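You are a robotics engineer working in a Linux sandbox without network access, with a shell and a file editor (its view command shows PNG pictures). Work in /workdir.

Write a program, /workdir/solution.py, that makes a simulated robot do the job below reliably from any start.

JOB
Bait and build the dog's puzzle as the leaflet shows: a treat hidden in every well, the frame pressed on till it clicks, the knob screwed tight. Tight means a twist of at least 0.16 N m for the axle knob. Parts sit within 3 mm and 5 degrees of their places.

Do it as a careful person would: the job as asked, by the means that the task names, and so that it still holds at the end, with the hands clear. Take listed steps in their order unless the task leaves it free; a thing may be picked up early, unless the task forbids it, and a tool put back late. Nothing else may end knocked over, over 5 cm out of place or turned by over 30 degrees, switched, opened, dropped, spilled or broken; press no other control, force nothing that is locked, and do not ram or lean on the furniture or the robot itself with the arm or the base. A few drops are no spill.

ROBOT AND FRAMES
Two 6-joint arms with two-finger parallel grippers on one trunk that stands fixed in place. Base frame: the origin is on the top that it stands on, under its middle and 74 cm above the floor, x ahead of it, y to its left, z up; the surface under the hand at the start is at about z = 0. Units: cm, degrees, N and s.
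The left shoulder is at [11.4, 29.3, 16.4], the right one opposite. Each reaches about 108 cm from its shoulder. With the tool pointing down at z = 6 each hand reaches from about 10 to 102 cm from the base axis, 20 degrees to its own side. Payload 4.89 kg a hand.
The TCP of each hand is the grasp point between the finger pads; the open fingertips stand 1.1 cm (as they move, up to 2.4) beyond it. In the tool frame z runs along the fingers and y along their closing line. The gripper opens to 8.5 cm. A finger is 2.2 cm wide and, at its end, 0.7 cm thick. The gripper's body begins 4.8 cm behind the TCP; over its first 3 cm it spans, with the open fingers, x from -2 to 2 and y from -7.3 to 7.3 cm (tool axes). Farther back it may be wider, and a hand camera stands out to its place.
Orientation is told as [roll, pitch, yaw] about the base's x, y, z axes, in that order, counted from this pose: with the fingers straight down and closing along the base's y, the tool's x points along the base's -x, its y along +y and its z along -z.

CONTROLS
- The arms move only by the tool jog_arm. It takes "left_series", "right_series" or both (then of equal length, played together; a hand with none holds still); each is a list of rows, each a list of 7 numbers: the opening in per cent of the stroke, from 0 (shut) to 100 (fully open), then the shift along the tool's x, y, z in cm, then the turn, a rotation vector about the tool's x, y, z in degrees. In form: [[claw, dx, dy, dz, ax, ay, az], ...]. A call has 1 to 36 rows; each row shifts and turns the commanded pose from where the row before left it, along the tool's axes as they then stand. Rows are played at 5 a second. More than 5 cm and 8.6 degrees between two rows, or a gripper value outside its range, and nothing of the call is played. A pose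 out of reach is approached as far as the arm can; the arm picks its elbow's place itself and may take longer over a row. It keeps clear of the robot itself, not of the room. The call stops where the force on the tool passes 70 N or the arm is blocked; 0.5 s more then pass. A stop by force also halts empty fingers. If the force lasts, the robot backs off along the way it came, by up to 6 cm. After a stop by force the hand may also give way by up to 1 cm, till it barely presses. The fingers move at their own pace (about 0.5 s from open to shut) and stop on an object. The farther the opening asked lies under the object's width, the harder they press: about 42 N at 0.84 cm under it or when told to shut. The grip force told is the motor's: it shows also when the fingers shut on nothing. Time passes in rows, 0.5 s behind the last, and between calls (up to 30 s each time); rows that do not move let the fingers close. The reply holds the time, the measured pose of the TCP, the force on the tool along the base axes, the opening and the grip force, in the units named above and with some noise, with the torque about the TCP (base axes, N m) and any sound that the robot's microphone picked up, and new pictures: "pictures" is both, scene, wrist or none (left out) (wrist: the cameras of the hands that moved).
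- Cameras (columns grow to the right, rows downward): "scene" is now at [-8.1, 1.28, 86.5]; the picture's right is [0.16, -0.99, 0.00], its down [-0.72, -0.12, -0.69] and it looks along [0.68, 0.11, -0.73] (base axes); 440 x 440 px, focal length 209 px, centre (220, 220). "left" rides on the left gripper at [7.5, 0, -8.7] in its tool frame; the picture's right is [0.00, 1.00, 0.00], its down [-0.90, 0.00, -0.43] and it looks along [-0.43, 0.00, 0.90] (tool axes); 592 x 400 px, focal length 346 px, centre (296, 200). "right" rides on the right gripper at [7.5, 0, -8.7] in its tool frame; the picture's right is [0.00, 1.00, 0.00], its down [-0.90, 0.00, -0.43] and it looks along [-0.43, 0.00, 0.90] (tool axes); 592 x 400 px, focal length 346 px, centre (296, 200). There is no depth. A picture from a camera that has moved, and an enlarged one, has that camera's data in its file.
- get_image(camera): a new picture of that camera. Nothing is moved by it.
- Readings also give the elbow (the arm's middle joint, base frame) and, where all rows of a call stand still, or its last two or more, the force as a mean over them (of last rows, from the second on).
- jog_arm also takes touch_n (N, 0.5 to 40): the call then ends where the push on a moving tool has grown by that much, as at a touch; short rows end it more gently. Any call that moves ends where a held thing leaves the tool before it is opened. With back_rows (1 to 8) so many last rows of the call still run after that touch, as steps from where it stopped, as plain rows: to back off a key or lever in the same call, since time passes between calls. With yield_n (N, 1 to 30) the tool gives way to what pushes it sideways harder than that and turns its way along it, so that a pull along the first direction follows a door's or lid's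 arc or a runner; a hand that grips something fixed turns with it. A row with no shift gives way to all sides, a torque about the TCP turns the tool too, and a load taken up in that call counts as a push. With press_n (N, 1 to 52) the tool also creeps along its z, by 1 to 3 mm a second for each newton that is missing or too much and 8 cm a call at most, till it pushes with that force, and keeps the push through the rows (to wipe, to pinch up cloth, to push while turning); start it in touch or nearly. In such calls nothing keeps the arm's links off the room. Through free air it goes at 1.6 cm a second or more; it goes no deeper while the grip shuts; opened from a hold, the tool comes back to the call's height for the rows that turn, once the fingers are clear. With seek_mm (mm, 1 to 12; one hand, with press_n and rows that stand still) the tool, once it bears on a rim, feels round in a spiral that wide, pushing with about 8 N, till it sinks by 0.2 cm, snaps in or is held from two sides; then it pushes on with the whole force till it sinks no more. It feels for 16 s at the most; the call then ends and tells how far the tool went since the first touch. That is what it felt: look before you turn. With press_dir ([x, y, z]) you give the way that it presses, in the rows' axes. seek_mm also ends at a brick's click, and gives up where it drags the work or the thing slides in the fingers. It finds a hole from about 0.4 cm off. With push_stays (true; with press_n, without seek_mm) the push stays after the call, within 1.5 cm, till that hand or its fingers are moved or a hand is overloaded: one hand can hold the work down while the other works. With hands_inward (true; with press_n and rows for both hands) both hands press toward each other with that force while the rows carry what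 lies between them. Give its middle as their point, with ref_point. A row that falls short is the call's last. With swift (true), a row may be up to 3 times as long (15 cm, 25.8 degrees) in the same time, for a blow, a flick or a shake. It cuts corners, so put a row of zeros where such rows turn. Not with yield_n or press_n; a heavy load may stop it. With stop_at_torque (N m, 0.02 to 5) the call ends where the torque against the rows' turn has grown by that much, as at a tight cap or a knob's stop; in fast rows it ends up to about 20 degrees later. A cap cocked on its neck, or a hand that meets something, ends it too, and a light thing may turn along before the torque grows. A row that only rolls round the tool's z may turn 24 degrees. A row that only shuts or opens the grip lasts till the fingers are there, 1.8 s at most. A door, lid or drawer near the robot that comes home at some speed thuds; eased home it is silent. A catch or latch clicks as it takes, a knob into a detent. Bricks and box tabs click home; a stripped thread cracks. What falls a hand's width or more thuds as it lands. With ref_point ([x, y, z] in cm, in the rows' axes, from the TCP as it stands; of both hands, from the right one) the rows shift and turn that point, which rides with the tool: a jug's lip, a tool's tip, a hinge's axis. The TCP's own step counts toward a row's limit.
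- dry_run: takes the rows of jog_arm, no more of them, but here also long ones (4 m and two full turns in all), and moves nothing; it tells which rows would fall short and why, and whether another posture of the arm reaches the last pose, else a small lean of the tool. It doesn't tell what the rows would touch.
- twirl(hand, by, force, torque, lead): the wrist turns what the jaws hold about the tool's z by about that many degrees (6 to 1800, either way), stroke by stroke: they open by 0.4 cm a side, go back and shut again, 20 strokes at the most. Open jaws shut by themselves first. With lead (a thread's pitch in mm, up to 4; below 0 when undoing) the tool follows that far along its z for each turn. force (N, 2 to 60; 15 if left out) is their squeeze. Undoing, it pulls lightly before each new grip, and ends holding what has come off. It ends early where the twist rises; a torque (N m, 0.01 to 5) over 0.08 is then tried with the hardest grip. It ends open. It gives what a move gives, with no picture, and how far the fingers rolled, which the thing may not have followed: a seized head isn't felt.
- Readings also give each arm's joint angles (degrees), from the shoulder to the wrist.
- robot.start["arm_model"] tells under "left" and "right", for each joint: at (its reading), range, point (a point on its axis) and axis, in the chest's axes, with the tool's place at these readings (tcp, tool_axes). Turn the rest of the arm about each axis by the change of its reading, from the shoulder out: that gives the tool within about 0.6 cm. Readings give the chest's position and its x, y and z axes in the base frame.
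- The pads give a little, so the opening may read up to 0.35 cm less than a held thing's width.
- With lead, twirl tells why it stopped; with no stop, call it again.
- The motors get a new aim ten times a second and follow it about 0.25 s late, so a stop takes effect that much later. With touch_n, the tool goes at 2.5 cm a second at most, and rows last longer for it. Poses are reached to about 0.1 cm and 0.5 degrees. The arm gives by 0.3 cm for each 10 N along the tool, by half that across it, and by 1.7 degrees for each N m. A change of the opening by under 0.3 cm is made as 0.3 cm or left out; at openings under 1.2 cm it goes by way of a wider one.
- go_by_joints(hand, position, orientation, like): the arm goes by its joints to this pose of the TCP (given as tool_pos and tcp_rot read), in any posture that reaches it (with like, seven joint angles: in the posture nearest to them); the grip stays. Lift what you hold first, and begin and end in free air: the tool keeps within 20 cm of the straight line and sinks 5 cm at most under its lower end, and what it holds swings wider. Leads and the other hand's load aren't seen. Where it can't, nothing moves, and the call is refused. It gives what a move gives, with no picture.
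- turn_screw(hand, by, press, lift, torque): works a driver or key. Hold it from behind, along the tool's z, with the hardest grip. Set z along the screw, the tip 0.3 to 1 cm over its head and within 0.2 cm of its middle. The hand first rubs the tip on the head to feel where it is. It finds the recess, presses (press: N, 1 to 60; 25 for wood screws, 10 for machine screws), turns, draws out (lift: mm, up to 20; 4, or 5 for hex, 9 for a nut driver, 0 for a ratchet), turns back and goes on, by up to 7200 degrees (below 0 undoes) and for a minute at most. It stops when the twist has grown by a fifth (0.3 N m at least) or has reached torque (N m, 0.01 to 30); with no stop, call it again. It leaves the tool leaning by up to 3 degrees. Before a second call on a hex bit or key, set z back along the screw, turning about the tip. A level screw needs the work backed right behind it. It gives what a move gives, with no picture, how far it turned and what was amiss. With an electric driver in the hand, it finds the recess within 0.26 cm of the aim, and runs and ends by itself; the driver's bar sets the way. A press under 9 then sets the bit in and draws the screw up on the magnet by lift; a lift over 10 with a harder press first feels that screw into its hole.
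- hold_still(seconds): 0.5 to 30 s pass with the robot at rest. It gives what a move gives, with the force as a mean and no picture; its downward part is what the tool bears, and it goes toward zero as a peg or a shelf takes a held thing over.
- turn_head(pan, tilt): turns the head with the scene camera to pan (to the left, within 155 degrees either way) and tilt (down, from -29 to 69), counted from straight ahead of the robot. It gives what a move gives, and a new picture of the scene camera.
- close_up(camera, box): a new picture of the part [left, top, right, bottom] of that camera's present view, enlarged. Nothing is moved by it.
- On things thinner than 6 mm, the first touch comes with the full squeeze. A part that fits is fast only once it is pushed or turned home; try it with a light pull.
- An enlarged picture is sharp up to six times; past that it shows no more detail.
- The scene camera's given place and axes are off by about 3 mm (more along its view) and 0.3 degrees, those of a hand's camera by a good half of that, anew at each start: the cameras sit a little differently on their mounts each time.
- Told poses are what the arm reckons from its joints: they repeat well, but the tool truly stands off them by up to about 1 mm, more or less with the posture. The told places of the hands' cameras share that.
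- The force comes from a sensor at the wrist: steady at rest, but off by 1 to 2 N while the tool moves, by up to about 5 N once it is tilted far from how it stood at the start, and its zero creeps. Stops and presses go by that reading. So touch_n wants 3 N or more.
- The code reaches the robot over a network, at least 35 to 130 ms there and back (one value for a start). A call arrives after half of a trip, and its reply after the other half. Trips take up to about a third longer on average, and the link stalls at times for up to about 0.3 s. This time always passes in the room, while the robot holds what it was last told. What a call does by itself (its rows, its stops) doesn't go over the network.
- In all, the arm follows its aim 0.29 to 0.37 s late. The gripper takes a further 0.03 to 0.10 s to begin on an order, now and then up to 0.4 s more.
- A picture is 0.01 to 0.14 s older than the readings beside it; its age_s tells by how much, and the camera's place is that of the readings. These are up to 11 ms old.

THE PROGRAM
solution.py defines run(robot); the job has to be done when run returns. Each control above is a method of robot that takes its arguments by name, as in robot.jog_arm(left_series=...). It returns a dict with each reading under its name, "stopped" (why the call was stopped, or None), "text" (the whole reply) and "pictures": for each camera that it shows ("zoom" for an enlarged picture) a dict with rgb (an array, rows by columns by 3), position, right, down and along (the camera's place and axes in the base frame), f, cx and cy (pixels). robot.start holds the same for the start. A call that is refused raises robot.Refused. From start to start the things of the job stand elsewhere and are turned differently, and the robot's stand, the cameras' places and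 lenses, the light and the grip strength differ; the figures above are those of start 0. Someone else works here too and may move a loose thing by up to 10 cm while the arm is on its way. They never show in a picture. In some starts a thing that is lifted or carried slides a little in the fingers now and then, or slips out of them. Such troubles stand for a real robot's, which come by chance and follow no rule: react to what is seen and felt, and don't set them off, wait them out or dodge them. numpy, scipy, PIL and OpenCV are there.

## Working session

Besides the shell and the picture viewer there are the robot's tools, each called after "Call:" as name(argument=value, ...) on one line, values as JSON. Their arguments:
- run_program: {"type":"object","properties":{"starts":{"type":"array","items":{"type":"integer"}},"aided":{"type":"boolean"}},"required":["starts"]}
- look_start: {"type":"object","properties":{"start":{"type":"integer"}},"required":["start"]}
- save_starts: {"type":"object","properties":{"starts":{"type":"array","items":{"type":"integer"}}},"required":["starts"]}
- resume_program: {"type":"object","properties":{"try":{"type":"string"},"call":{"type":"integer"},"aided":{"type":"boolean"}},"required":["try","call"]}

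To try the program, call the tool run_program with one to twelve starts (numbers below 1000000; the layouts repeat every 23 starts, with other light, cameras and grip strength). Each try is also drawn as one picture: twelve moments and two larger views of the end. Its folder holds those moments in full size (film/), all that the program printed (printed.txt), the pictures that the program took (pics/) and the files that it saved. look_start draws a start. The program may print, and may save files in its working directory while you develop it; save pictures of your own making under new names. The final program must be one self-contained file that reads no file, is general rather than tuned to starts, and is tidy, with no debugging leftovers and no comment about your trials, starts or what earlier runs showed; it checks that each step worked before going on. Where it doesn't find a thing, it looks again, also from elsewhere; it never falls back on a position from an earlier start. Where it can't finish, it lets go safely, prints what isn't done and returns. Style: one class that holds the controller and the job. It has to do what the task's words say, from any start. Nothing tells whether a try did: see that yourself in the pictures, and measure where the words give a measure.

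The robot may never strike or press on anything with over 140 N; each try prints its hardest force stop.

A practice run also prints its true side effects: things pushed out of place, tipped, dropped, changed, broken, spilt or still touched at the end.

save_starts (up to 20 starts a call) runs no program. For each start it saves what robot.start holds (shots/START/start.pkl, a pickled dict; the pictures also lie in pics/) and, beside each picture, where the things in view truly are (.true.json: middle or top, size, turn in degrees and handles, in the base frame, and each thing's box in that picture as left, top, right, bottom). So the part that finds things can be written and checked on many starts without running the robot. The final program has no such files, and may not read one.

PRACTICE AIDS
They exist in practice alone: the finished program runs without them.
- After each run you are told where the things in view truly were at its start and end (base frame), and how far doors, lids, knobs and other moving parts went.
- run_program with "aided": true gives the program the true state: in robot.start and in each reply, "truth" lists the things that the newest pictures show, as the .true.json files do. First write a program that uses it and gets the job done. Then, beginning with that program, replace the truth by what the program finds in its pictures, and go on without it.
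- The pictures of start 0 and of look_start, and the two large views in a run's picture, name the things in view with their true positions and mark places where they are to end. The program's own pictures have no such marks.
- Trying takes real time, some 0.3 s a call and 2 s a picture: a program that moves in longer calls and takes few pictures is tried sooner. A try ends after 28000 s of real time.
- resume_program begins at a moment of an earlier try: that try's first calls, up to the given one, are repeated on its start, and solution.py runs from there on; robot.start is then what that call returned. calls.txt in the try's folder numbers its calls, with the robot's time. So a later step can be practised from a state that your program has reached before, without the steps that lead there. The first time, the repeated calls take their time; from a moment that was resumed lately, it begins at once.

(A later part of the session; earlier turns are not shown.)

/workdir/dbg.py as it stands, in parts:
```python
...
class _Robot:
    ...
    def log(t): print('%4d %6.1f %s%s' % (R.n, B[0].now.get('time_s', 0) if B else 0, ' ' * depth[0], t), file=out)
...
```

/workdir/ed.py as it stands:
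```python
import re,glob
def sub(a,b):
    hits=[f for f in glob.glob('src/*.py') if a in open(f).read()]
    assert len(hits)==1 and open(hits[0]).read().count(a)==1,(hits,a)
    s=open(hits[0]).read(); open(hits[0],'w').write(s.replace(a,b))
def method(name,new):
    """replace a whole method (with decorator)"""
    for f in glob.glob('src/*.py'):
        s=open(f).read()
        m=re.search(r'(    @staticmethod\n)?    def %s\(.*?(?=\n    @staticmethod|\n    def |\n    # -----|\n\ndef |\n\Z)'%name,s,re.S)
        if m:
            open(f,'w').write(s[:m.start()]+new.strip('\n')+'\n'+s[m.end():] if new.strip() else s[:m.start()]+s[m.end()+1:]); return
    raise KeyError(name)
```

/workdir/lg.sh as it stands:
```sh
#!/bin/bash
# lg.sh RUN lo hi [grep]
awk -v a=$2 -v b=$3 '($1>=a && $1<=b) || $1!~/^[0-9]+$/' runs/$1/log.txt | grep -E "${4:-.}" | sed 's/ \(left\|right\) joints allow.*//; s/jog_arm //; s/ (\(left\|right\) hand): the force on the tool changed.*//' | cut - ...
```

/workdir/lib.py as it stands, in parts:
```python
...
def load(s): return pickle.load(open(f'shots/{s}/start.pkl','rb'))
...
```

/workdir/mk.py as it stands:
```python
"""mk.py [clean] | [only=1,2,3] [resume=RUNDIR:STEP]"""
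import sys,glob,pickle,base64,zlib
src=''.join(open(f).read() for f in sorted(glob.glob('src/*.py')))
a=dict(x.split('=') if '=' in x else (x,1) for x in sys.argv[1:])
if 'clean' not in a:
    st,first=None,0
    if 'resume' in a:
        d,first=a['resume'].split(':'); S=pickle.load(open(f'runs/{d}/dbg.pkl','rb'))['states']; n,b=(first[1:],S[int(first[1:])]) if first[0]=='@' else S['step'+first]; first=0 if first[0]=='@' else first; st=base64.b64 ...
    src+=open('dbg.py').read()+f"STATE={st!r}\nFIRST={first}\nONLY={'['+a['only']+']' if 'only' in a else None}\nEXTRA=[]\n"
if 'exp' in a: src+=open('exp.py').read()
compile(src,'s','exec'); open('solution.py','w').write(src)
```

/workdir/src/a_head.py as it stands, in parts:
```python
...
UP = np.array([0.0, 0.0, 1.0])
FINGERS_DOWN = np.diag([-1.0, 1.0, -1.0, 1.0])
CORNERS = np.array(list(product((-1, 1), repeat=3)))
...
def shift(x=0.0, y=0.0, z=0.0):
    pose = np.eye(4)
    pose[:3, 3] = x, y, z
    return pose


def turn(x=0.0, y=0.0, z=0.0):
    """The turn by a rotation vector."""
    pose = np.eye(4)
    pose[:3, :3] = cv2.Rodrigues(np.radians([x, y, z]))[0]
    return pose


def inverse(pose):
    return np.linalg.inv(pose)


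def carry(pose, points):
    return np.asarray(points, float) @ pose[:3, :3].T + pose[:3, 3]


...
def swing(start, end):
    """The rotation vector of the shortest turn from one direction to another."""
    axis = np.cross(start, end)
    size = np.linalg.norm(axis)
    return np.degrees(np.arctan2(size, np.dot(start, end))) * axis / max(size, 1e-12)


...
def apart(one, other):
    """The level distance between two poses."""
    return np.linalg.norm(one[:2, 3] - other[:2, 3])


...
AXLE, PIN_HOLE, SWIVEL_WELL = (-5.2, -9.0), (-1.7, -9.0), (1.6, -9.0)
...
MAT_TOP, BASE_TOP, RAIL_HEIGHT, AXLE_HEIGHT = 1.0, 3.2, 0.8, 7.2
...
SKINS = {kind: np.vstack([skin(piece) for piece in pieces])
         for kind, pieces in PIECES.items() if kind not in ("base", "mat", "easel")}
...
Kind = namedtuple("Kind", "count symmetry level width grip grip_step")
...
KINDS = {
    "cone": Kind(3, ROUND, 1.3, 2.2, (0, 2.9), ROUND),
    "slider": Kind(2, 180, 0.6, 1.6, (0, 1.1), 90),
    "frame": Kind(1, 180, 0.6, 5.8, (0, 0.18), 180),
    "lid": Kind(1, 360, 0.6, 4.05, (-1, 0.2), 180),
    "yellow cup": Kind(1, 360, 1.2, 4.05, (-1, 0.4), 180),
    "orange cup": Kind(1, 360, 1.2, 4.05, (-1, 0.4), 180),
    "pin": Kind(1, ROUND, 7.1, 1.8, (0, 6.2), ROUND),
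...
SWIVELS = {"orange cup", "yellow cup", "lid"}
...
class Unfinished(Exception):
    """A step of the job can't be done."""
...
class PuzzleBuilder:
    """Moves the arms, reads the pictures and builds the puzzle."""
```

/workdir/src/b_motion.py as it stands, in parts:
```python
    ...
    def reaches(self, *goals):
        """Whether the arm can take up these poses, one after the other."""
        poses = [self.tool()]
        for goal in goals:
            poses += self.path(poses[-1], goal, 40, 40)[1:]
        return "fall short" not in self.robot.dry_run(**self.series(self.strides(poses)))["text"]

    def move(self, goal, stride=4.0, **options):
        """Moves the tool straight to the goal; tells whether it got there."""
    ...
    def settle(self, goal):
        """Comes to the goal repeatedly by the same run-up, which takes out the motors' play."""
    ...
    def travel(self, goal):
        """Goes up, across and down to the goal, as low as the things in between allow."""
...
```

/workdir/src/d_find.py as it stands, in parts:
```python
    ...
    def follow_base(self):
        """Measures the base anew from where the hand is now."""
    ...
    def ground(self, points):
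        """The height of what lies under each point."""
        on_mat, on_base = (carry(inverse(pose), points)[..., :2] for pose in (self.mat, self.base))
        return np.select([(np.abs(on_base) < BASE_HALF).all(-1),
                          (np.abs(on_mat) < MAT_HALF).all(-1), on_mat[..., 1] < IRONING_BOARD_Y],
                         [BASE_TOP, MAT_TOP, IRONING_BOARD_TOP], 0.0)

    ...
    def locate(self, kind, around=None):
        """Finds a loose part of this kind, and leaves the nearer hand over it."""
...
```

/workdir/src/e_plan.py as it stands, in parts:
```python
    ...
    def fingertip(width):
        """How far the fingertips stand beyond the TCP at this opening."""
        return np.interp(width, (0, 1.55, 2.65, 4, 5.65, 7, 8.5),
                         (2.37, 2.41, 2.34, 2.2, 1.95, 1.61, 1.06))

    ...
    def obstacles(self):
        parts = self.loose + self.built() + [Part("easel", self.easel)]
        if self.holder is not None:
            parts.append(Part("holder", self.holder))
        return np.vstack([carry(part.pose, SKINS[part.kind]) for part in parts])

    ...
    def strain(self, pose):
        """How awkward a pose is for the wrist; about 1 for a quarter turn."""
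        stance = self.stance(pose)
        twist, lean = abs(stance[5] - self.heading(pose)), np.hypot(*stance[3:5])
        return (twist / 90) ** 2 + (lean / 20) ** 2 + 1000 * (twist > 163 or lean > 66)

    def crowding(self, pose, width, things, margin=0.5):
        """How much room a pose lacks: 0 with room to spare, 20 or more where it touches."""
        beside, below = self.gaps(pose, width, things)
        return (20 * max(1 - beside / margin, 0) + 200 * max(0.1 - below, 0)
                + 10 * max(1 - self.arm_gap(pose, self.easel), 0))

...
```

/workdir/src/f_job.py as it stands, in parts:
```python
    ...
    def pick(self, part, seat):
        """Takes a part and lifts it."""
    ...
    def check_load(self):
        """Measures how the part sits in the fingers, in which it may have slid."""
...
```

```bash
cd /workdir && cat src/e_plan.py src/f_job.py
```

```text
    # ------------------------------------------------------------------ room for the hand

    @staticmethod
    def fingertip(width):
        """How far the fingertips stand beyond the TCP at this opening."""
        return np.interp(width, (0, 1.55, 2.65, 4, 5.65, 7, 8.5),
                         (2.37, 2.41, 2.34, 2.2, 1.95, 1.61, 1.06))

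    def finger_boxes(self, width):
        """The fingers as boxes in the tool's frame: (middle, half size)."""
        tip = self.fingertip(width)
        return [(np.array([0, side * (width + thick) / 2, tip - back]),
                 np.array([half_x, thick / 2, half_z]))
                for half_x, thick, back, half_z in ((1.1, 0.75, 1, 1), (1.1, 1.4, 2.9, 0.9),
                                                    (1.9, 3.1, 5.5, 1.7))
                for side in (-1, 1)]

    def obstacles(self):
        parts = self.loose + self.built() + [Part("easel", self.easel)]
        if self.holder is not None:
            parts.append(Part("holder", self.holder))
        return np.vstack([carry(part.pose, SKINS[part.kind]) for part in parts])

    def gaps(self, pose, width, things):
        """How far the hand and its load stay from the things, and from the ground."""
        boxes = self.finger_boxes(width) + HAND_BOXES
        if self.load:
            points = carry(self.load.in_hand, SKINS[self.load.kind])
            boxes.append(((points.min(0) + points.max(0)) / 2, np.ptp(points, axis=0) / 2))
        middles, halves = (np.array(column)[:, None] for column in zip(*boxes))
        near = carry(inverse(pose), things)
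        near = near[((near > (middles - halves).min(0) - 2)
                     & (near < (middles + halves).max(0) + 2)).all(1)]
        outside = np.maximum(np.abs(near - middles) - halves, 0)
        hand = carry(pose, (middles + halves * LATTICE)[:-1 if self.load else None]).reshape(-1, 3)
        if self.load:
            hand = np.r_[hand, carry(pose, points) + 0.1 * UP]
        return (np.sqrt((outside ** 2).sum(-1).min(initial=4.0)),
                (hand[:, 2] - self.ground(hand)).min())

    def arm_gap(self, pose, easel):
        """How far the shoulder, the upper arm and the wrist stay from the easel."""
        side = SIDE[self.hand]
        root, wrist = np.array([6, 42 * side, 16.4]), carry(pose, -24.2 * UP)
        ahead = turn(z=self.heading(pose))[:3, 0]
        inward = side * np.cross(ahead, UP)
        link = side * np.cross(inward, pose[:3, 2])
        knuckle = wrist - 10 * link / np.linalg.norm(link)
        out, up = (knuckle - root) @ ahead, (knuckle - root)[2]
        span = np.hypot(out, up)
        lift = np.arctan2(up, out) + np.arccos(min((span ** 2 + 269.6) / (85 * span), 1))
        links = ((root, 16.5 * inward, 6.2), (knuckle, -14 * inward, 4.4),
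                 (root + 13.8 * inward, 42.5 * (ahead * np.cos(lift) + UP * np.sin(lift)), 5.3))
        gaps = []
        for start, run, radius in links:
            points = carry(easel, SKINS["easel"]) - start
            share = np.clip(points @ run / (run @ run), 0, 1)
            gaps.append(np.linalg.norm(points - share[:, None] * run, axis=1).min() - radius)
        return min(gaps)

    def strain(self, pose):
        """How awkward a pose is for the wrist; about 1 for a quarter turn."""
        stance = self.stance(pose)
        twist, lean = abs(stance[5] - self.heading(pose)), np.hypot(*stance[3:5])
        return (twist / 90) ** 2 + (lean / 20) ** 2 + 1000 * (twist > 163 or lean > 66)

    def crowding(self, pose, width, things, margin=0.5):
        """How much room a pose lacks: 0 with room to spare, 20 or more where it touches."""
        beside, below = self.gaps(pose, width, things)
        return (20 * max(1 - beside / margin, 0) + 200 * max(0.1 - below, 0)
                + 10 * max(1 - self.arm_gap(pose, self.easel), 0))

    def grips(self, kind):
        """Poses of the tool on a part, each with its lean against the part's axis."""
        shape = KINDS[kind]
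        for lean, yaw in product(range(-60, 61, 10), range(0, 360, shape.grip_step)):
            slant = np.sin(np.radians(lean))
            height = shape.grip[1] + (1.1 - 0.7 * abs(slant)) * abs(slant) - 0.15 * abs(slant)
            yield lean, (shift(shape.grip[0], 0, height) @ turn(z=yaw) @ turn(y=lean)
                         @ shift(-0.7 * slant, 0, self.fingertip(shape.width)) @ FINGERS_DOWN)

    def plan_grip(self, part, seat):
        """The best way to take a part for this seat: (the part's pose, grip, opening)."""
        shape, things = KINDS[part.kind], self.obstacles()
        poses = [part.pose]
        if shape.symmetry == ROUND:
            downhill = np.degrees(np.arctan2(part.pose[2, 1], part.pose[2, 0]))
            poses = [part.pose @ turn(z=downhill if tilt_of(part.pose) > 4 else -yaw_of(part.pose))]
        if part.kind in TWO_SIDED:
            poses.append(poses[0] @ shift(z=SKINS[part.kind][:, 2].max()) @ turn(y=180))
        options = []
        for pose, (lean, grip) in product(poses, self.grips(part.kind)):
            tool = pose @ grip
            cost = self.strain(tool) + 4 * (lean != 0) + (lean / 20) ** 2 + 25 * tool[2, 1] ** 2
            if shape.symmetry >= 180:
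                cost += 2 * min(self.strain(self.base @ seat @ turn(z=yaw) @ grip)
                                for yaw in range(0, 360, shape.symmetry))
            options += [(cost + extra, pose, grip, shape.width + spare)
                        for spare, extra in ((1.5, 0), (0.7, 2))]
        best, least = None, 70
        for cost, pose, grip, opening in sorted(options, key=lambda option: option[0]):
            if cost >= least:
                break
            cost += max(self.crowding(pose @ grip, opening, things),
                        self.crowding(pose @ grip, shape.width, things),
                        self.crowding(pose @ grip @ shift(z=-3.5), opening, things))
            if cost < least and self.reaches(pose @ grip @ shift(z=-4.5), pose @ grip):
                best, least = (pose, grip, opening), cost
        if not best:
            raise Setback(f"there is no room to take the {part.kind}")
        return best

    def free_place(self):
        """A pose of the tool that stands its load on a clear part of the mat, close by."""
        kind, in_hand = self.load
        here, things = self.tool() @ in_hand, self.obstacles()
        places = [self.mat @ shift(x, y) for x in range(-10, 15, 2) for y in range(-40, 41, 2)]
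        for margin in (2.0, 1.0):
            for place in sorted(places, key=lambda place: apart(place, here)):
                poses = [place @ turn(z=yaw) for yaw in range(0, 360, 30)]
                for pose in sorted(poses, key=lambda pose: self.strain(pose @ inverse(in_hand)))[:7]:
                    tool = pose @ inverse(in_hand)
                    under = carry(pose, SKINS[kind][::7])[:, None] + margin * CORNERS
                    if ((self.ground(under) == MAT_TOP).all()
                            and self.crowding(tool, KINDS[kind].width + 1.5, things, margin) < 1):
                        return tool
        raise Unfinished(f"there is no room on the mat for the {kind}")

    # ------------------------------------------------------------------ handling

    def holding(self):
        """Whether something keeps the fingers apart."""
        return self.reading("finger_force") > 1.2 and self.reading("width") > 0.1

    def pick(self, part, seat):
        """Takes a part and lifts it."""
        kind, shape = part.kind, KINDS[part.kind]
        try:
            pose, grip, self.opening[self.hand] = self.plan_grip(part, seat)
        finally:
            self.loose.append(part)
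        self.travel(pose @ grip @ shift(z=-3.5))
        views = [self.zoom(kind, pose, 1.5)]
        seen = self.fit(kind, pose, views, (1, 1, 0.02, 0.3, 0.3, 5 * (shape.symmetry > ROUND)))
        if self.agreement(kind, seen, views) < 0.35 or apart(seen, pose) > 0.7:
            raise Setback(f"the {kind} isn't where it was")
        self.move(seen @ grip @ shift(z=-3.0))
        self.move(seen @ grip, 0.4, touch_n=5)
        if (inverse(seen @ grip) @ self.tool())[2, 3] < -0.25:
            self.move(self.tool() @ shift(z=-4))
            raise Setback(f"something is in the way of the {kind}")
        self.set_opening(shape.width - (SOFT_SQUEEZE if kind == "treat" else FIRM_SQUEEZE))
        if not self.holding() or self.reading("width") > shape.width + 0.35:
            self.let_go()
            raise Setback(f"the fingers have missed the {kind}")
        self.loose.pop()
        self.load = Load(kind, inverse(self.tool()) @ seen)
        self.rise(3.0, 1.0)

    def let_go(self, spare=1.2):
        """Opens the fingers and draws them back."""
        self.load = None
        self.set_opening(min(self.reading("width") + spare, FULL_OPENING))
        self.move(self.tool() @ shift(z=-4.5), 1.5)

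    def check_load(self):
        """Measures how the part sits in the fingers, in which it may have slid."""
        kind, in_hand = self.load
        self.rest()
        tool = self.tool()
        views = [self.zoom(kind, tool @ in_hand, 1.5)]
        spin = 6 * (KINDS[kind].symmetry > ROUND)
        pitch = 2 if kind in STUBBY else 10
        pose = self.fit(kind, tool @ in_hand, views, (0.5, 0.3, 0.05, 0.3, 2, spin),
                        axes=tool[:3, :3])
        seen = Part(kind, pose, self.agreement(kind, pose, views))
        slid = self.best_fit(kind, [pose], views, (1, 0.3, 0.6, 0.1, pitch, spin), tool[:3, :3])
        if slid.score > seen.score + 0.1:
            seen = slid
        if seen.score < 0.3:
            raise Setback(f"the {kind} lies badly in the fingers")
        self.load = Load(kind, inverse(tool) @ seen.pose)

    def lay_down(self):
        """Stands the load on the mat, to be taken afresh."""
        kind, in_hand = self.load
        tool = self.free_place()
        self.travel(shift(z=1.5) @ tool)
        self.move(tool, 0.25, touch_n=4)
        self.loose.append(Part(kind, tool @ in_hand))
        self.let_go()

    def insert(self, seat, entry, stop):
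        """Lowers the load over its seat, from where it enters to where it is to be let go."""
        kind, things = self.load.kind, self.obstacles()

        def tool_at(place, height):
            return self.base @ shift(z=height - place[2, 3]) @ place @ inverse(self.load.in_hand)

        def awkwardness(place):
            tool = tool_at(place, stop)
            return self.strain(tool) + self.crowding(tool, KINDS[kind].width + 1.2, things)

        seat = min((seat @ turn(z=yaw) for yaw in range(0, 360, KINDS[kind].symmetry)),
                   key=awkwardness)
        self.travel(tool_at(seat, entry + 1.5))
        for aside in (0, 0, 0.07, -0.07):
            self.check_load()
            if tilt_of(FINGERS_DOWN @ self.load.in_hand) > 7:
                break
            self.follow_base()
            self.settle(tool_at(seat, entry + 0.5) @ shift(aside))
            self.move(shift(z=stop - entry - 0.5) @ self.tool(), 0.25, touch_n=6)
            if self.tool()[2, 3] - tool_at(seat, stop)[2, 3] < 0.3:
                return
            self.rise(tool_at(seat, entry + 1.5)[2, 3] - self.tool()[2, 3], 0.6)
        raise Setback(f"the {kind} won't go into its place")

    def sits(self, kind, seat):
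        """Whether a picture shows the part in its seat."""
        for aside in (0, 7):
            self.hover(Part(kind, self.base @ seat), aside)
            self.follow_base()
            goal = self.base @ seat
            above = [part for part in self.built() if part.kind in ("axle", "knob") and kind != "knob"]
            views = [self.without(self.zoom(kind, goal, 1.5), above)]
            seen = self.best_fit(kind, [goal], views, FLAT)
            askew = abs(yaw_of(inverse(goal) @ seen.pose)) * (KINDS[kind].symmetry >= 180)
            if seen.score > 0.45 and apart(seen.pose, goal) < (0.5 if kind == "treat" else 0.3) and askew < 4:
                return True
        return False

    def install(self, kind, seat, entry, stop=None, fasten=None):
        """Fetches a part and puts it into its seat; `entry` and `stop` are heights on the base."""
        for _ in range(ATTEMPTS):
            try:
                self.pick(self.locate(kind), seat)
                if tilt_of(FINGERS_DOWN @ self.load.in_hand) > 7:
                    self.lay_down()
                    continue
                self.insert(seat, entry, seat[2, 3] if stop is None else stop)
                if fasten:
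                    fasten()
                self.let_go()
            except Setback:
                if not self.load:
                    continue
                if self.holding():
                    self.lay_down()
                    continue
                self.fallen = kind
                self.let_go()
            self.placed.append(Part(kind, seat))
            if self.sits(kind, seat):
                return
            self.placed.pop()
        raise Unfinished(f"the {kind} won't go into its place")

    def bait(self, well, rim, floor):
        self.install("treat", shift(*well, floor), rim, rim - 0.2)

    def press_frame(self):
        """Presses on the frame's two bars with the fingertips till it clicks."""
        self.let_go()
        self.set_opening(3.9)
        yaw = 180 * round(yaw_of(inverse(self.base) @ self.tool() @ FINGERS_DOWN) / 180)
        for x, force in ((0, 35), (0, 52), (2.2, 52), (-2.2, 52)):
            top = (self.base @ shift(x, 0, RAIL_HEIGHT + 0.9 + self.fingertip(3.9))
                   @ turn(z=yaw) @ FINGERS_DOWN)
            self.move(shift(z=1.2) @ top)
            self.move(top, 0.2, touch_n=4)
            self.jog([np.eye(4)] * 15, press_n=force)
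            self.rise(2.0, 0.5)
            if "snap" in self.sounds:
                return
        raise Setback("the frame doesn't click")

    def screw_knob(self):
        """Screws the knob down till the twist tells that it is tight, and feels that it is down."""
        self.load = None
        axis = self.base @ shift(*AXLE)
        for _ in range(14):
            stopped = self.call("twirl", hand=self.hand, by=450, force=30, lead=THREAD_LEAD,
                                torque=TIGHTENING_TWIST)["stopped"]
            grip = shift(*(axis - self.tool())[:2, 3]) @ self.tool()
            self.opening[self.hand] = KINDS["knob"].width + 1.5
            if stopped and "twist" not in stopped:
                raise Setback("the knob doesn't take the thread")
            if stopped and "torque asked for" in stopped:
                if self.feel_height(axis @ shift(z=8.0)) < 0.3:
                    return
                self.set_opening(KINDS["knob"].width + 1.5)
                self.move(grip, 0.5, touch_n=5)
                self.call("twirl", hand=self.hand, by=-200, force=45, lead=-THREAD_LEAD)
            else:
                self.move(grip)
        raise Unfinished("the knob doesn't get tight")

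    def feel_height(self, top):
        """Touches a face with the shut fingers; tells how far it stands above the given one."""
        self.rise(4.5)
        self.set_opening(0.6)
        touch = shift(*(top - self.tool())[:3, 3] + self.fingertip(0.6) * UP) @ self.tool()
        self.move(shift(z=1.3) @ touch)
        self.move(shift(z=-0.3) @ touch, 0.1, touch_n=3)
        height = self.tool()[2, 3] - touch[2, 3]
        self.rise(1.5)
        return height

    def square_stack(self):
        """Pinches the cups and the lid into line, so that their pin holes meet."""
        self.opening[self.hand] = 7.5
        pinch = self.base @ shift(*SWIVEL_WELL, 1.2 + self.fingertip(4.8)) @ FINGERS_DOWN
        self.travel(shift(z=6) @ pinch)
        self.settle(shift(z=5) @ pinch)
        self.move(shift(z=-5) @ self.tool(), 0.5, touch_n=5)
        self.set_opening(4.5)
        self.let_go(2.5)

    def slide_easel(self, goal):
        """Takes the easel by its top edge and slides it along the table."""
        self.use("right")
        grip = (shift(-EASEL_LEAN, -9.5, EASEL_HEIGHT) @ turn(y=-30) @ shift(-0.2, 0, -0.3)
                @ turn(z=90) @ FINGERS_DOWN)
        self.opening[self.hand] = 6.0
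        self.travel(self.easel @ grip @ shift(z=-6))
        self.move(self.easel @ grip, 0.5, touch_n=5)
        self.set_opening(0.0)
        self.move(goal @ inverse(self.easel) @ self.tool(), 0.8)
        self.let_go(5.0)
        self.travel(PARKED[self.hand])
        self.find_easel()

    # ------------------------------------------------------------------ the job

    def clear_easel_way(self, goal):
        """Moves the parts that lie where the easel is going to slide onto the mat."""
        def in_way(part):
            points = np.vstack([carry(inverse(easel) @ part.pose, SKINS[part.kind])
                                for easel in np.linspace(self.easel, goal, 9)[1:]])
            return (np.abs(points[:, :2] + [EASEL_DEPTH / 2, 0])
                    < [EASEL_DEPTH / 2 + 0.8, EASEL_HALF + 2]).all(1).any()

        for _ in range(ATTEMPTS):
            part = next(filter(in_way, self.loose), None)
            if part is None:
                return
            try:
                self.pick(self.locate(part.kind, part.pose), shift())
                self.lay_down()
            except Setback:
                self.let_go()

    def prepare(self):
        self.find_base()
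        for self.hand in ("left", "right"):
            self.move(PARKED[self.hand])
        self.find_easel()
        self.calibrate()
        self.survey()
        if self.easel[1, 3] > 2.5:
            goal = shift(y=-self.easel[1, 3]) @ self.easel
            self.clear_easel_way(goal)
            self.easel_home = self.easel
            self.slide_easel(goal)
        self.use("left")
        self.calibrate()
        self.survey()

    def tidy(self):
        self.travel(PARKED[self.hand])
        if self.easel_home is not None:
            self.slide_easel(self.easel_home)

    def steps(self):
        """The leaflet's steps: (what is to be done, method, arguments)."""
        for well in CONE_WELLS:
            yield "a treat in a cone's well", self.bait, (well, 0.0, -1.4)
        for well in SLIDER_WELLS:
            yield "a treat in a slider's well", self.bait, (well, RAIL_HEIGHT, -1.4)
        yield "a treat in the well by the axle", self.bait, (SWIVEL_WELL, 0.0, -1.4)
        for well in SLIDER_WELLS:
            yield "a slider over its well", self.install, ("slider", shift(*well), RAIL_HEIGHT)
        yield "the frame", self.install, ("frame", shift(z=RAIL_HEIGHT), 1.5, 1.0, self.press_frame)
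        for well in CONE_WELLS:
            yield "a cone over its well", self.install, ("cone", shift(*well, -0.7), 0.0)
        for kind, level in (("orange cup", 0.0), ("yellow cup", 2.0)):
            yield f"the {kind}", self.install, (kind, shift(*PIN_HOLE, level), AXLE_HEIGHT)
            yield f"a treat in the {kind}", self.bait, (SWIVEL_WELL, level + 2.0, level + 0.6)
        yield "the lid", self.install, ("lid", shift(*PIN_HOLE, 4.0), AXLE_HEIGHT)
        yield "the spacer ring", self.install, ("ring", shift(*AXLE, 5.0), AXLE_HEIGHT)
        yield "the knob", self.install, ("knob", shift(*AXLE, 5.8), AXLE_HEIGHT, 6.7, self.screw_knob)
        yield "lining up the cups", self.square_stack, ()
        yield "the lock pin", self.install, ("pin", shift(*PIN_HOLE, -1.0), 5.0)

    def build(self):
        steps = [("finding the parts", self.prepare, ()), *self.steps()]
        try:
            while steps:
                _, method, arguments = steps[0]
                method(*arguments)
                steps.pop(0)
        except (Unfinished, self.robot.Refused) as reason:
            print(f"Stopped: {reason}. Not done: {'; '.join(step[0] for step in steps)}.")
        self.tidy()


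def run(robot):
    PuzzleBuilder(robot).build()
```

```bash
cd /workdir && cat dbg.py exp.py; W=200 ./lg.sh 015_start2 0 70 "===|touch|check_load"
```

```text
# ======================= development wrapper
import pickle, time, traceback, base64, zlib
def _fmt(a):
    if isinstance(a, np.ndarray) and a.shape == (4, 4):
        u = a @ FINGERS_DOWN if a[2, 2] < -0.35 else a
        return '<%.2f %.2f %.2f y%.1f t%.1f>' % (*a[:3, 3], yaw_of(u), tilt_of(u))
    if isinstance(a, (float, np.floating)): return '%.2f' % a
    if isinstance(a, dict): return 'V%s' % a.get('n', '')
    if isinstance(a, (tuple, list, np.ndarray)): return '(' + ' '.join(_fmt(x) for x in a) + ')' if len(a) < 25 else '[%d]' % len(a)
    if callable(a) or hasattr(a, '__next__'): return '.'
    return str(a)
class _Robot:
    def __init__(s, r, log): s._r, s._log, s.n, s.start, s.Refused, s.replies = r, log, 0, r.start, r.Refused, {}
    def __getattr__(s, name):
        def f(**k):
            s.n += 1
            r = getattr(s._r, name)(**k)
            for p in r.get('pictures', {}).values(): p['n'] = s.n
            s.replies[s.n] = (name, {a: b for a, b in k.items() if 'series' not in a}, {a: b for a, b in r.items() if a != 'pictures'})
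            o = {a: b for a, b in k.items() if 'series' not in a}
            if name == 'dry_run' and 'every' not in r['text']: s._log('* dry ' + r['text'][:110])
            if name in ('jog_arm', 'twirl'):
                h = k.get('hand') or ('left' if 'left_series' in k else 'right')
                extra = [l for l in r['text'].split('\n') if l.strip() and not l.startswith(('left_', 'right_', 'chest', 'head pan', 'time_s', 'left joints', 'right joints'))]
                if o or r['stopped'] or extra:
                    s._log('* %s %s pos%s rot%s F%s T%s w%s g%s %s' % (name, o, *(r[h + q] for q in ('_tool_pos', '_tcp_rot', '_contact_force', '_wrist_torque', '_width', '_finger_force')), ' / '.join(extra)))
            return r
        return f
def run(robot):
    out = open('log.txt', 'w', buffering=1); depth = [0]; fits = []; states = {}; B = []
    def log(t): print('%4d %6.1f %s%s' % (R.n, B[0].now.get('time_s', 0) if B else 0, ' ' * depth[0], t), file=out)
    R = _Robot(robot, log)
    def state(b):
        d = {k: v for k, v in b.__dict__.items() if k not in ('robot', 'now', 'wide')}
        d['wide'] = {c: {k: v for k, v in w.items() if k not in ('colour', 'free')} for c, w in b.wide.items()}
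        d['now'] = {k: v for k, v in b.now.items() if k.startswith(('left_', 'right_', 'time'))}
        return pickle.dumps({k: [tuple(p) for p in v] if k in ('loose', 'placed', 'mistaken') else tuple(v) if k == 'load' and v else v for k, v in d.items()})
    class D(PuzzleBuilder):
        def develop(s, p, c):
            v = PuzzleBuilder.develop(s, p, c); v['n'] = p.get('n', 0); v['cam'] = c
            if B: states[v['n']] = state(s)
            return v
        def steps(s):
            for i, st in enumerate(PuzzleBuilder.steps(s)):
                if i >= FIRST and (ONLY is None or i in ONLY):
                    def go(*a, i=i, st=st):
                        log('=== STEP %d %s' % (i, st[0])); states['step%d' % i] = (R.n, state(s)); st[1](*a)
                    yield st[0], go, st[2]
    def wrap_(name):
        f = getattr(PuzzleBuilder, name)
        def g(s, *a, **k):
            quiet = name in ('fit', 'agreement') and getattr(g_, 'inside', 0)
            if quiet: return f(s, *a, **k)
            if name in ('best_fit', 'calibrate'): g_.inside = 1
            depth[0] += 1; t = time.process_time()
            try: r = f(s, *a, **k)
            except Unfinished as e:
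                log('%s !! %s' % (name, e)); raise
            finally:
                depth[0] -= 1
                if name in ('best_fit', 'calibrate'): g_.inside = 0
            t = time.process_time() - t
            if name in ('fit', 'best_fit'):
                fits.append((traceback.extract_stack()[-2].name, a[0], r if name == 'fit' else r[1], [{q: w for q, w in v.items() if q not in ('colour', 'free')} for v in a[2]]))
                a = (a[0], a[1] if name == 'fit' else '', a[2])
            if name == 'agreement': a = a[:1]
            if name in ('plan_grip', 'pick'): a = (a[0].kind,)
            extra = ''
            if name == 'survey': extra = '; '.join('%s %.1f %.1f %.2f' % (p.kind[:3], *p.pose[:2, 3], p.score) for p in s.loose)
            if name == 'settle': m = inverse(a[0]) @ s.tool(); extra = _fmt(m[:3, 3]) + _fmt(rotation_of(m))
            if name == 'calibrate': extra = _fmt(s.mount[s.hand][:3, 3]) + _fmt(rotation_of(s.mount[s.hand])) + _fmt(s.base)
            if name in ('check_load', 'pick') and s.load: extra = 'in hand ' + _fmt(FINGERS_DOWN @ s.load.in_hand) + ' w%s g%s' % (s.reading('width'), s.reading('finger_force'))
            log('%s%s -> %s %s%s' % (name, _fmt(a), _fmt(r), extra, ' cpu%.1f' % t if t > 1.5 else ''))
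            return r
        setattr(D, name, g)
    def g_(): pass
    for name in 'fit best_fit agreement find_base find_easel calibrate survey measure plan_grip free_place pick check_load lay_down insert sits slide_easel press_frame screw_knob settle feel_height clear_easel_way locate'.split() + EXTRA:
        if hasattr(PuzzleBuilder, name): wrap_(name)
    try:
        if STATE:
            b = D.__new__(D); b.__dict__.update(pickle.loads(zlib.decompress(base64.b64decode(STATE)))); b.robot = R; b.now.update(robot.start); b.at_rest = False; b.sounds = ''
            for k in ('loose', 'placed', 'mistaken'): setattr(b, k, [Part(*p) for p in getattr(b, k)])
            D.prepare = lambda s: None; b.load = b.load and Load(*b.load); b.__dict__.setdefault('fallen', None)
        else: b = D(R)
        B.append(b); D.log = lambda s, t: log(t); b.build(); log('END')
    except Exception:
        log(traceback.format_exc()); print('EXC', traceback.format_exc()[-300:])
    pickle.dump(dict(fits=fits, states=states, replies=R.replies), open('dbg.pkl', 'wb'))

def _exp(self):
    seat = shift(*PIN_HOLE, 0)
    def tool_at(h): return self.base @ shift(z=h) @ seat @ inverse(self.load.in_hand)
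    for how in ('yield', 'plain'):
        for off in ((.12, 0), (-.12, 0), (0, .12), (0, -.12), (.19, 0), (-.19, 0)):
            self.check_load(); self.follow_base()
            self.log('=== %s %s' % (how, off))
            self.settle(shift(*off) @ tool_at(7.7))
            for _ in range(4):
                left = self.tool()[2, 3] - tool_at(0.3)[2, 3]
                if left < .2: break
                self.move(shift(z=-left) @ self.tool(), .25, **({'touch_n': 4} if how == 'plain' else {'touch_n': 6, 'yield_n': 2}))
            self.move(shift(z=tool_at(8.7)[2, 3] - self.tool()[2, 3]) @ self.tool(), .4)
            self.move(tool_at(8.7))
PuzzleBuilder.build = _exp
   2  282.6 check_load() -> None in hand <1.10 0.03 -2.74 y-0.3 t0.5> w4.05 g34.2
   3  282.6 === yield (0.12, 0)
   8  289.7 * {'touch_n': 6, 'yield_n': 2} pos[47.37, -11.0, 6.21] rot[0.0, 0.6, 0.3] F[-0.9, 0.6, 0.5] T[-0.05, -0.1, 0.02] w4.05 g34.6 
  12  303.3 check_load() -> None in hand <1.11 0.01 -2.75 y-0.4 t0.5> w4.05 g33.8
  13  303.3 === yield (-0.12, 0)
  18  310.4 * {'touch_n': 6, 'yield_n': 2} pos[47.27, -11.01, 11.56] rot[0.2, 0.8, 0.7] F[-0.4, 0.0, 1.0] T[0.02, -0.13, 0.02] w4.05 g34.9 stopped in row 11
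  19  313.0 * {'touch_n': 6, 'yield_n': 2} pos[47.3, -10.97, 6.31] rot[0.2, 0.7, 0.7] F[0.6, 0.6, 0.6] T[-0.08, -0.02, 0.02] w4.05 g35.2 
  23  324.8 check_load() -> None in hand <1.09 -0.02 -2.77 y-0.3 t0.6> w4.05 g34.5
  24  324.8 === yield (0, 0.12)
  28  330.2 * {'touch_n': 6, 'yield_n': 2} pos[47.28, -10.97, 6.14] rot[0.0, -0.7, 0.4] F[-0.5, 0.5, 0.7] T[-0.07, -0.05, 0.0] w4.05 g34.4 
  32  343.8 check_load() -> None in hand <1.12 0.02 -2.76 y-0.4 t0.4> w4.05 g34.2
  33  343.8 === yield (0, -0.12)
  38  350.8 * {'touch_n': 6, 'yield_n': 2} pos[47.28, -11.05, 6.06] rot[0.2, -0.4, 0.1] F[-0.6, 0.7, 1.1] T[-0.1, -0.07, -0.01] w4.05 g34.1 
  42  364.4 check_load() -> None in hand <1.11 0.02 -2.78 y-0.3 t0.5> w4.05 g34.2
  43  364.4 === yield (0.19, 0)
  48  371.5 * {'touch_n': 6, 'yield_n': 2} pos[47.33, -10.97, 6.19] rot[0.4, -0.4, 0.4] F[-0.6, 0.7, 0.6] T[-0.08, -0.03, 0.01] w4.05 g34.5 
  52  385.1 check_load() -> None in hand <1.08 0.02 -2.75 y-0.4 t0.4> w4.05 g33.9
  53  385.1 === yield (-0.19, 0)
  58  392.2 * {'touch_n': 6, 'yield_n': 2} pos[47.04, -10.97, 11.64] rot[0.4, -0.3, 0.3] F[-0.6, 1.2, -0.1] T[-0.14, -0.1, 0.01] w4.05 g34.0 stopped in row 11
  59  394.8 * {'touch_n': 6, 'yield_n': 2} pos[47.1, -10.99, 11.54] rot[0.4, -0.3, 0.3] F[0.1, 1.3, 0.7] T[-0.16, -0.05, 0.0] w4.05 g34.9 stopped in row 3
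  60  395.9 * {'touch_n': 6, 'yield_n': 2} pos[46.98, -10.95, 10.16] rot[0.4, -0.2, 0.3] F[-0.4, 0.8, 0.2] T[-0.09, -0.06, 0.0] w4.05 g34.8 stopped in row 8
  61  398.0 * {'touch_n': 6, 'yield_n': 2} pos[46.86, -10.93, 10.05] rot[0.4, -0.3, 0.3] F[0.0, 0.6, 0.2] T[-0.08, 0.02, 0.0] w4.05 g34.3 stopped in row 3
  65  404.1  check_load !! the orange cup lies badly in the fingers
    self.check_load(); self.follow_base()
  File "solution.py", line 1026, in check_load
```

```bash
cd /workdir && for r in 014_start4 014_start12; do echo "--- $r"; grep -E "STEP 1[2-7]|check_load|pick\(|'touch_n': 6|lay_down" runs/$r/log.txt | sed -n '/STEP 12/,/STEP 17/p' | sed 's/ \(left\|right\) joints allow.*//; s/jog_arm //; s/ (\(left\|right\) hand): the force on the tool changed.*//; s/-> None //; s/ T\[[^]]*\]//' | cut -c1-150; done; ls runs/015_start2 runs/015_start2/pics | tail -12
```

```text
--- 014_start4
 582  648.0 === STEP 12 the orange cup
 599  666.5 pick(orange cup) in hand <-0.95 -0.03 -2.64 y-180.0 t0.1> w4.08 g35.2
 603  674.1  check_load() in hand <-0.94 0.02 -2.77 y179.9 t0.1> w4.08 g35.6
 609  681.6  * {'touch_n': 6} pos[42.46, 4.03, 9.53] rot[-0.2, 0.2, -179.6] F[-1.3, 0.3, -0.7] w4.08 g35.0 stopped in row 19
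 612  689.5  check_load() in hand <-0.94 -0.03 -2.79 y179.9 t0.6> w4.08 g35.6
 618  697.0  * {'touch_n': 6} pos[42.46, 4.0, 10.09] rot[-0.2, 0.5, -179.6] F[-1.3, 0.5, -0.9] w4.08 g35.1 stopped in row 17
 621  704.3  check_load() in hand <-0.91 -0.03 -2.80 y180.0 t1.0> w4.08 g35.1
 624  706.6  * {'touch_n': 6} pos[42.61, 3.9, 11.47] rot[-0.2, 0.9, -179.7] F[-1.6, 0.5, -0.5] w4.08 g35.9 stopped in row 12
 627  712.5  check_load() in hand <-0.86 -0.02 -2.80 y179.9 t7.1> w4.08 g35.6
 633  724.1 lay_down() 
 648  742.9 pick(orange cup) in hand <0.99 0.02 -2.72 y0.1 t0.1> w4.08 g34.6
 652  748.3  check_load() in hand <1.03 -0.07 -2.81 y0.2 t0.5> w4.08 g34.6
 658  755.8  * {'touch_n': 6} pos[42.37, 4.0, 5.95] rot[0.1, 0.2, -0.3] F[-0.2, 0.5, 0.6] w4.08 g34.3 
 666  769.6 === STEP 13 a treat in the orange cup
 683  791.0 pick(treat) in hand <0.02 -0.02 -2.68 y-30.1 t0.2> w2.48 g9.1
 688  797.5  check_load() in hand <0.06 0.02 -2.76 y-30.1 t0.5> w2.48 g8.7
 694  804.8  * {'touch_n': 6} pos[46.59, 4.11, 7.75] rot[-0.1, -0.4, -29.6] F[-0.3, -0.7, -0.3] w2.48 g9.2 
 702  812.3 === STEP 14 the yellow cup
 719  832.2 pick(yellow cup) in hand <0.96 0.01 -2.63 y-0.1 t0.2> w4.04 g34.6
 723  836.3  check_load() in hand <1.02 -0.05 -2.74 y-0.1 t0.5> w4.04 g34.8
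 729  843.7  * {'touch_n': 6} pos[42.32, 3.98, 8.03] rot[0.3, 0.5, 0.3] F[3.0, 1.5, 1.0] w4.04 g35.3 
 737  855.8 === STEP 15 a treat in the yellow cup
 754  877.6 pick(treat) in hand <-0.06 -0.10 -2.69 y-30.1 t0.3> w2.52 g5.8
 758  883.5  check_load() in hand <0.06 0.00 -2.75 y-30.1 t0.3> w2.52 g5.8
 764  890.8  * {'touch_n': 6} pos[46.65, 4.11, 9.8] rot[0.4, -0.4, -29.4] F[-0.4, -0.5, 0.3] w2.52 g5.7 
 772  898.2 === STEP 16 the lid
 789  918.5 pick(lid) in hand <0.90 -0.01 -2.36 y0.2 t0.3> w4.08 g35.2
 793  922.5  check_load() in hand <0.97 -0.09 -2.44 y0.1 t0.3> w4.08 g35.7
 799  930.0  * {'touch_n': 6} pos[42.37, 4.03, 9.66] rot[0.0, -0.2, 0.2] F[-0.1, 0.5, -0.3] w4.08 g35.1 
 807  940.4 === STEP 17 the spacer ring
--- 014_start12
 526  619.0 === STEP 12 the orange cup
 550  651.3 pick(orange cup) in hand <1.09 -0.01 -2.57 y-0.2 t0.1> w4.04 g43.6
 554  658.2  check_load() in hand <1.18 -0.03 -2.60 y-0.4 t0.7> w4.04 g43.6
 559  664.0  * {'touch_n': 6} pos[47.2, -1.02, 5.85] rot[0.2, 0.3, 0.4] F[2.3, 0.0, 3.0] w4.04 g43.4 
 567  678.2 === STEP 13 a treat in the orange cup
 584  701.6 pick(treat) in hand <0.01 0.03 -2.77 y-30.0 t0.3> w2.48 g10.7
 589  708.2  check_load() in hand <0.04 -0.04 -2.83 y-30.0 t0.6> w2.48 g10.2
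 595  715.7  * {'touch_n': 6} pos[51.68, -1.08, 7.8] rot[0.1, -0.4, -29.7] F[-0.1, 0.1, 0.2] w2.48 g10.6 
 603  723.5 === STEP 14 the yellow cup
 620  745.1 pick(yellow cup) in hand <0.98 -0.04 -2.61 y-0.5 t0.1> w4.08 g43.9
 624  749.4  check_load() in hand <1.05 -0.01 -2.71 y-0.3 t0.5> w4.08 g43.6
 630  757.2  * {'touch_n': 6} pos[47.26, -1.03, 7.92] rot[0.0, 0.3, 0.4] F[3.0, 0.9, 1.5] w4.08 g44.5 
 638  769.6 === STEP 15 a treat in the yellow cup
 655  792.3 pick(treat) in hand <-0.04 -0.05 -2.73 y-15.0 t0.4> w2.48 g7.5
 659  798.3  check_load() in hand <0.03 -0.04 -2.80 y-15.0 t0.8> w2.48 g7.8
 665  805.9  * {'touch_n': 6} pos[51.61, -1.02, 9.76] rot[0.4, -0.7, -29.8] F[0.0, -0.1, 0.3] w2.48 g7.3 
 673  814.3 === STEP 16 the lid
 690  835.8 pick(lid) in hand <-1.01 -0.03 -2.49 y179.9 t0.3> w4.04 g43.2
 694  843.5  check_load() in hand <-1.00 -0.02 -2.62 y-180.0 t0.3> w4.04 g43.2
 700  851.3  * {'touch_n': 6} pos[47.26, -1.01, 10.47] rot[0.0, -0.3, -179.8] F[-0.9, 0.0, 0.5] w4.04 g43.1 stopped in row 15
 703  858.1  check_load() in hand <-0.93 -0.01 -2.64 y180.0 t6.7> w4.04 g42.7
 709  865.8  * {'touch_n': 6} pos[47.09, -1.03, 10.6] rot[0.1, 6.6, 180.0] F[-1.1, 0.1, 1.2] w4.04 g42.5 stopped in row 14
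 712  872.6  check_load() in hand <-0.84 -0.01 -2.66 y179.9 t14.4> w4.04 g42.8
 718  886.3 lay_down() 
 733  905.2 pick(lid) in hand <0.93 0.13 -2.43 y-0.1 t0.4> w4.08 g40.3
 737  913.0  check_load() in hand <1.06 0.00 -2.51 y0.5 t0.6> w4.08 g40.2
 743  920.8  * {'touch_n': 6} pos[47.28, -1.0, 9.68] rot[-0.3, 0.3, -0.2] F[-0.3, -0.5, 1.4] w4.08 g40.0 stopped in row 15
 751  932.0 === STEP 17 the spacer ring
311_right.json
311_right.png
321_zoom.json
321_zoom.png
322_right.json
322_right.png
332_zoom.json
332_zoom.png
333_right.json
333_right.png
346_zoom.json
346_zoom.png
```

```bash
cd /workdir
cat > e1.py <<'E'
from ed import *
sub('''    "lid": Kind(1, 360, 0.6, 4.05, (-1, 0.2), 180),
    "yellow cup": Kind(1, 360, 1.2, 4.05, (-1, 0.4), 180),
    "orange cup": Kind(1, 360, 1.2, 4.05, (-1, 0.4), 180),''','''    "lid": Kind(1, 360, 0.6, 3.5, (-3.4, 0.2), 180),
    "yellow cup": Kind(1, 360, 1.2, 3.5, (-3.4, 0.4), 180),
    "orange cup": Kind(1, 360, 1.2, 3.5, (-3.4, 0.6), 180),''')
method('grips','''
    def grips(self, kind):
        """Poses of the tool on a part, each with its lean against the part's axis."""
        shape = KINDS[kind]
        for lean, yaw in product(range(-30, 91, 10), range(0, 360, shape.grip_step)):
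            side = np.sign(lean)
            lower_corner = shift(side * np.interp(abs(lean), (0, 45, 90), (1.1, 0, -0.55)), 0,
                                 shape.grip[1] - 0.15 * abs(np.sin(np.radians(lean))))
            yield lean, (shift(shape.grip[0]) @ turn(z=yaw) @ lower_corner @ turn(y=lean)
                         @ shift(-1.1 * side, 0, self.fingertip(shape.width)) @ FINGERS_DOWN)
''')
sub("(lean / 20) ** 2 + 25 * tool","(lean / 35) ** 2 + 25 * tool")
method('free_place','''
    def free_place(self):
        """A pose of the tool that stands its load on a clear part of the mat, close by.

        A load that is held crosswise is set on its edge, tilted so far that it tips flat.
        """
        kind, in_hand = self.load
        here, grip, things = self.tool() @ in_hand, inverse(in_hand), self.obstacles()
        lean = swing(UP, -grip[:3, 2])
        tipped = turn(*lean * (50 / max(np.linalg.norm(lean), 50) - 1))
        tipped = shift(z=-carry(tipped, SKINS[kind])[:, 2].min()) @ tipped

        def awkwardness(pose):
            return (self.strain(pose @ tipped @ grip)
                    + (kind in SWIVELS) * min(self.strain(pose @ FINGERS_DOWN), 4))

        places = [self.mat @ shift(x, y) for x in range(-10, 15, 2) for y in range(-40, 41, 2)]
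        places.sort(key=lambda place: apart(place, here))
        for margin, place in product((2.0, 1.0), places):
            poses = [place @ turn(z=yaw) for yaw in range(0, 360, 30)]
            for pose in sorted(poses, key=awkwardness)[:7]:
                tool = pose @ tipped @ grip
                under = carry(pose, SKINS[kind][::7])[:, None] + margin * CORNERS
                if ((self.ground(under) == MAT_TOP).all()
                        and self.crowding(tool, KINDS[kind].width + 1.5, things, margin) < 1
                        and self.reaches(shift(z=3) @ tool, tool)):
                    return tool
        raise Unfinished(f"there is no room on the mat for the {kind}")
''')
E
python3 e1.py
cat > exp.py <<'E'

def _exp(self):
    kind = KIND; level = {'orange cup': 0, 'lid': 4}[kind]
    seat = shift(*PIN_HOLE, level)
    self.pick(self.locate(kind), seat)
    def tool_at(h): return self.base @ shift(z=h - level) @ seat @ inverse(self.load.in_hand)
    self.travel(tool_at(8.7))
    for how in ('plain', 'yield'):
        for off in ((0, 0), (.12, 0), (-.12, 0), (0, .12), (0, -.12), (.19, 0), (-.19, 0)):
            self.check_load(); self.follow_base()
            self.log('=== %s %s' % (how, off))
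            self.settle(shift(*off) @ tool_at(7.7))
            for _ in range(3):
                left = self.tool()[2, 3] - tool_at(level + 0.3)[2, 3]
                if left < .2: break
                self.move(shift(z=-left) @ self.tool(), .25, **({'touch_n': 6} if how == 'plain' else {'touch_n': 6, 'yield_n': 2}))
            self.move(shift(z=tool_at(8.7)[2, 3] - self.tool()[2, 3]) @ self.tool(), .4)
            self.move(tool_at(8.7))
PuzzleBuilder.build = _exp
KIND = 'orange cup'
E
python3 mk.py resume=014_start4:12 exp
```

```text
resume at call 582
```

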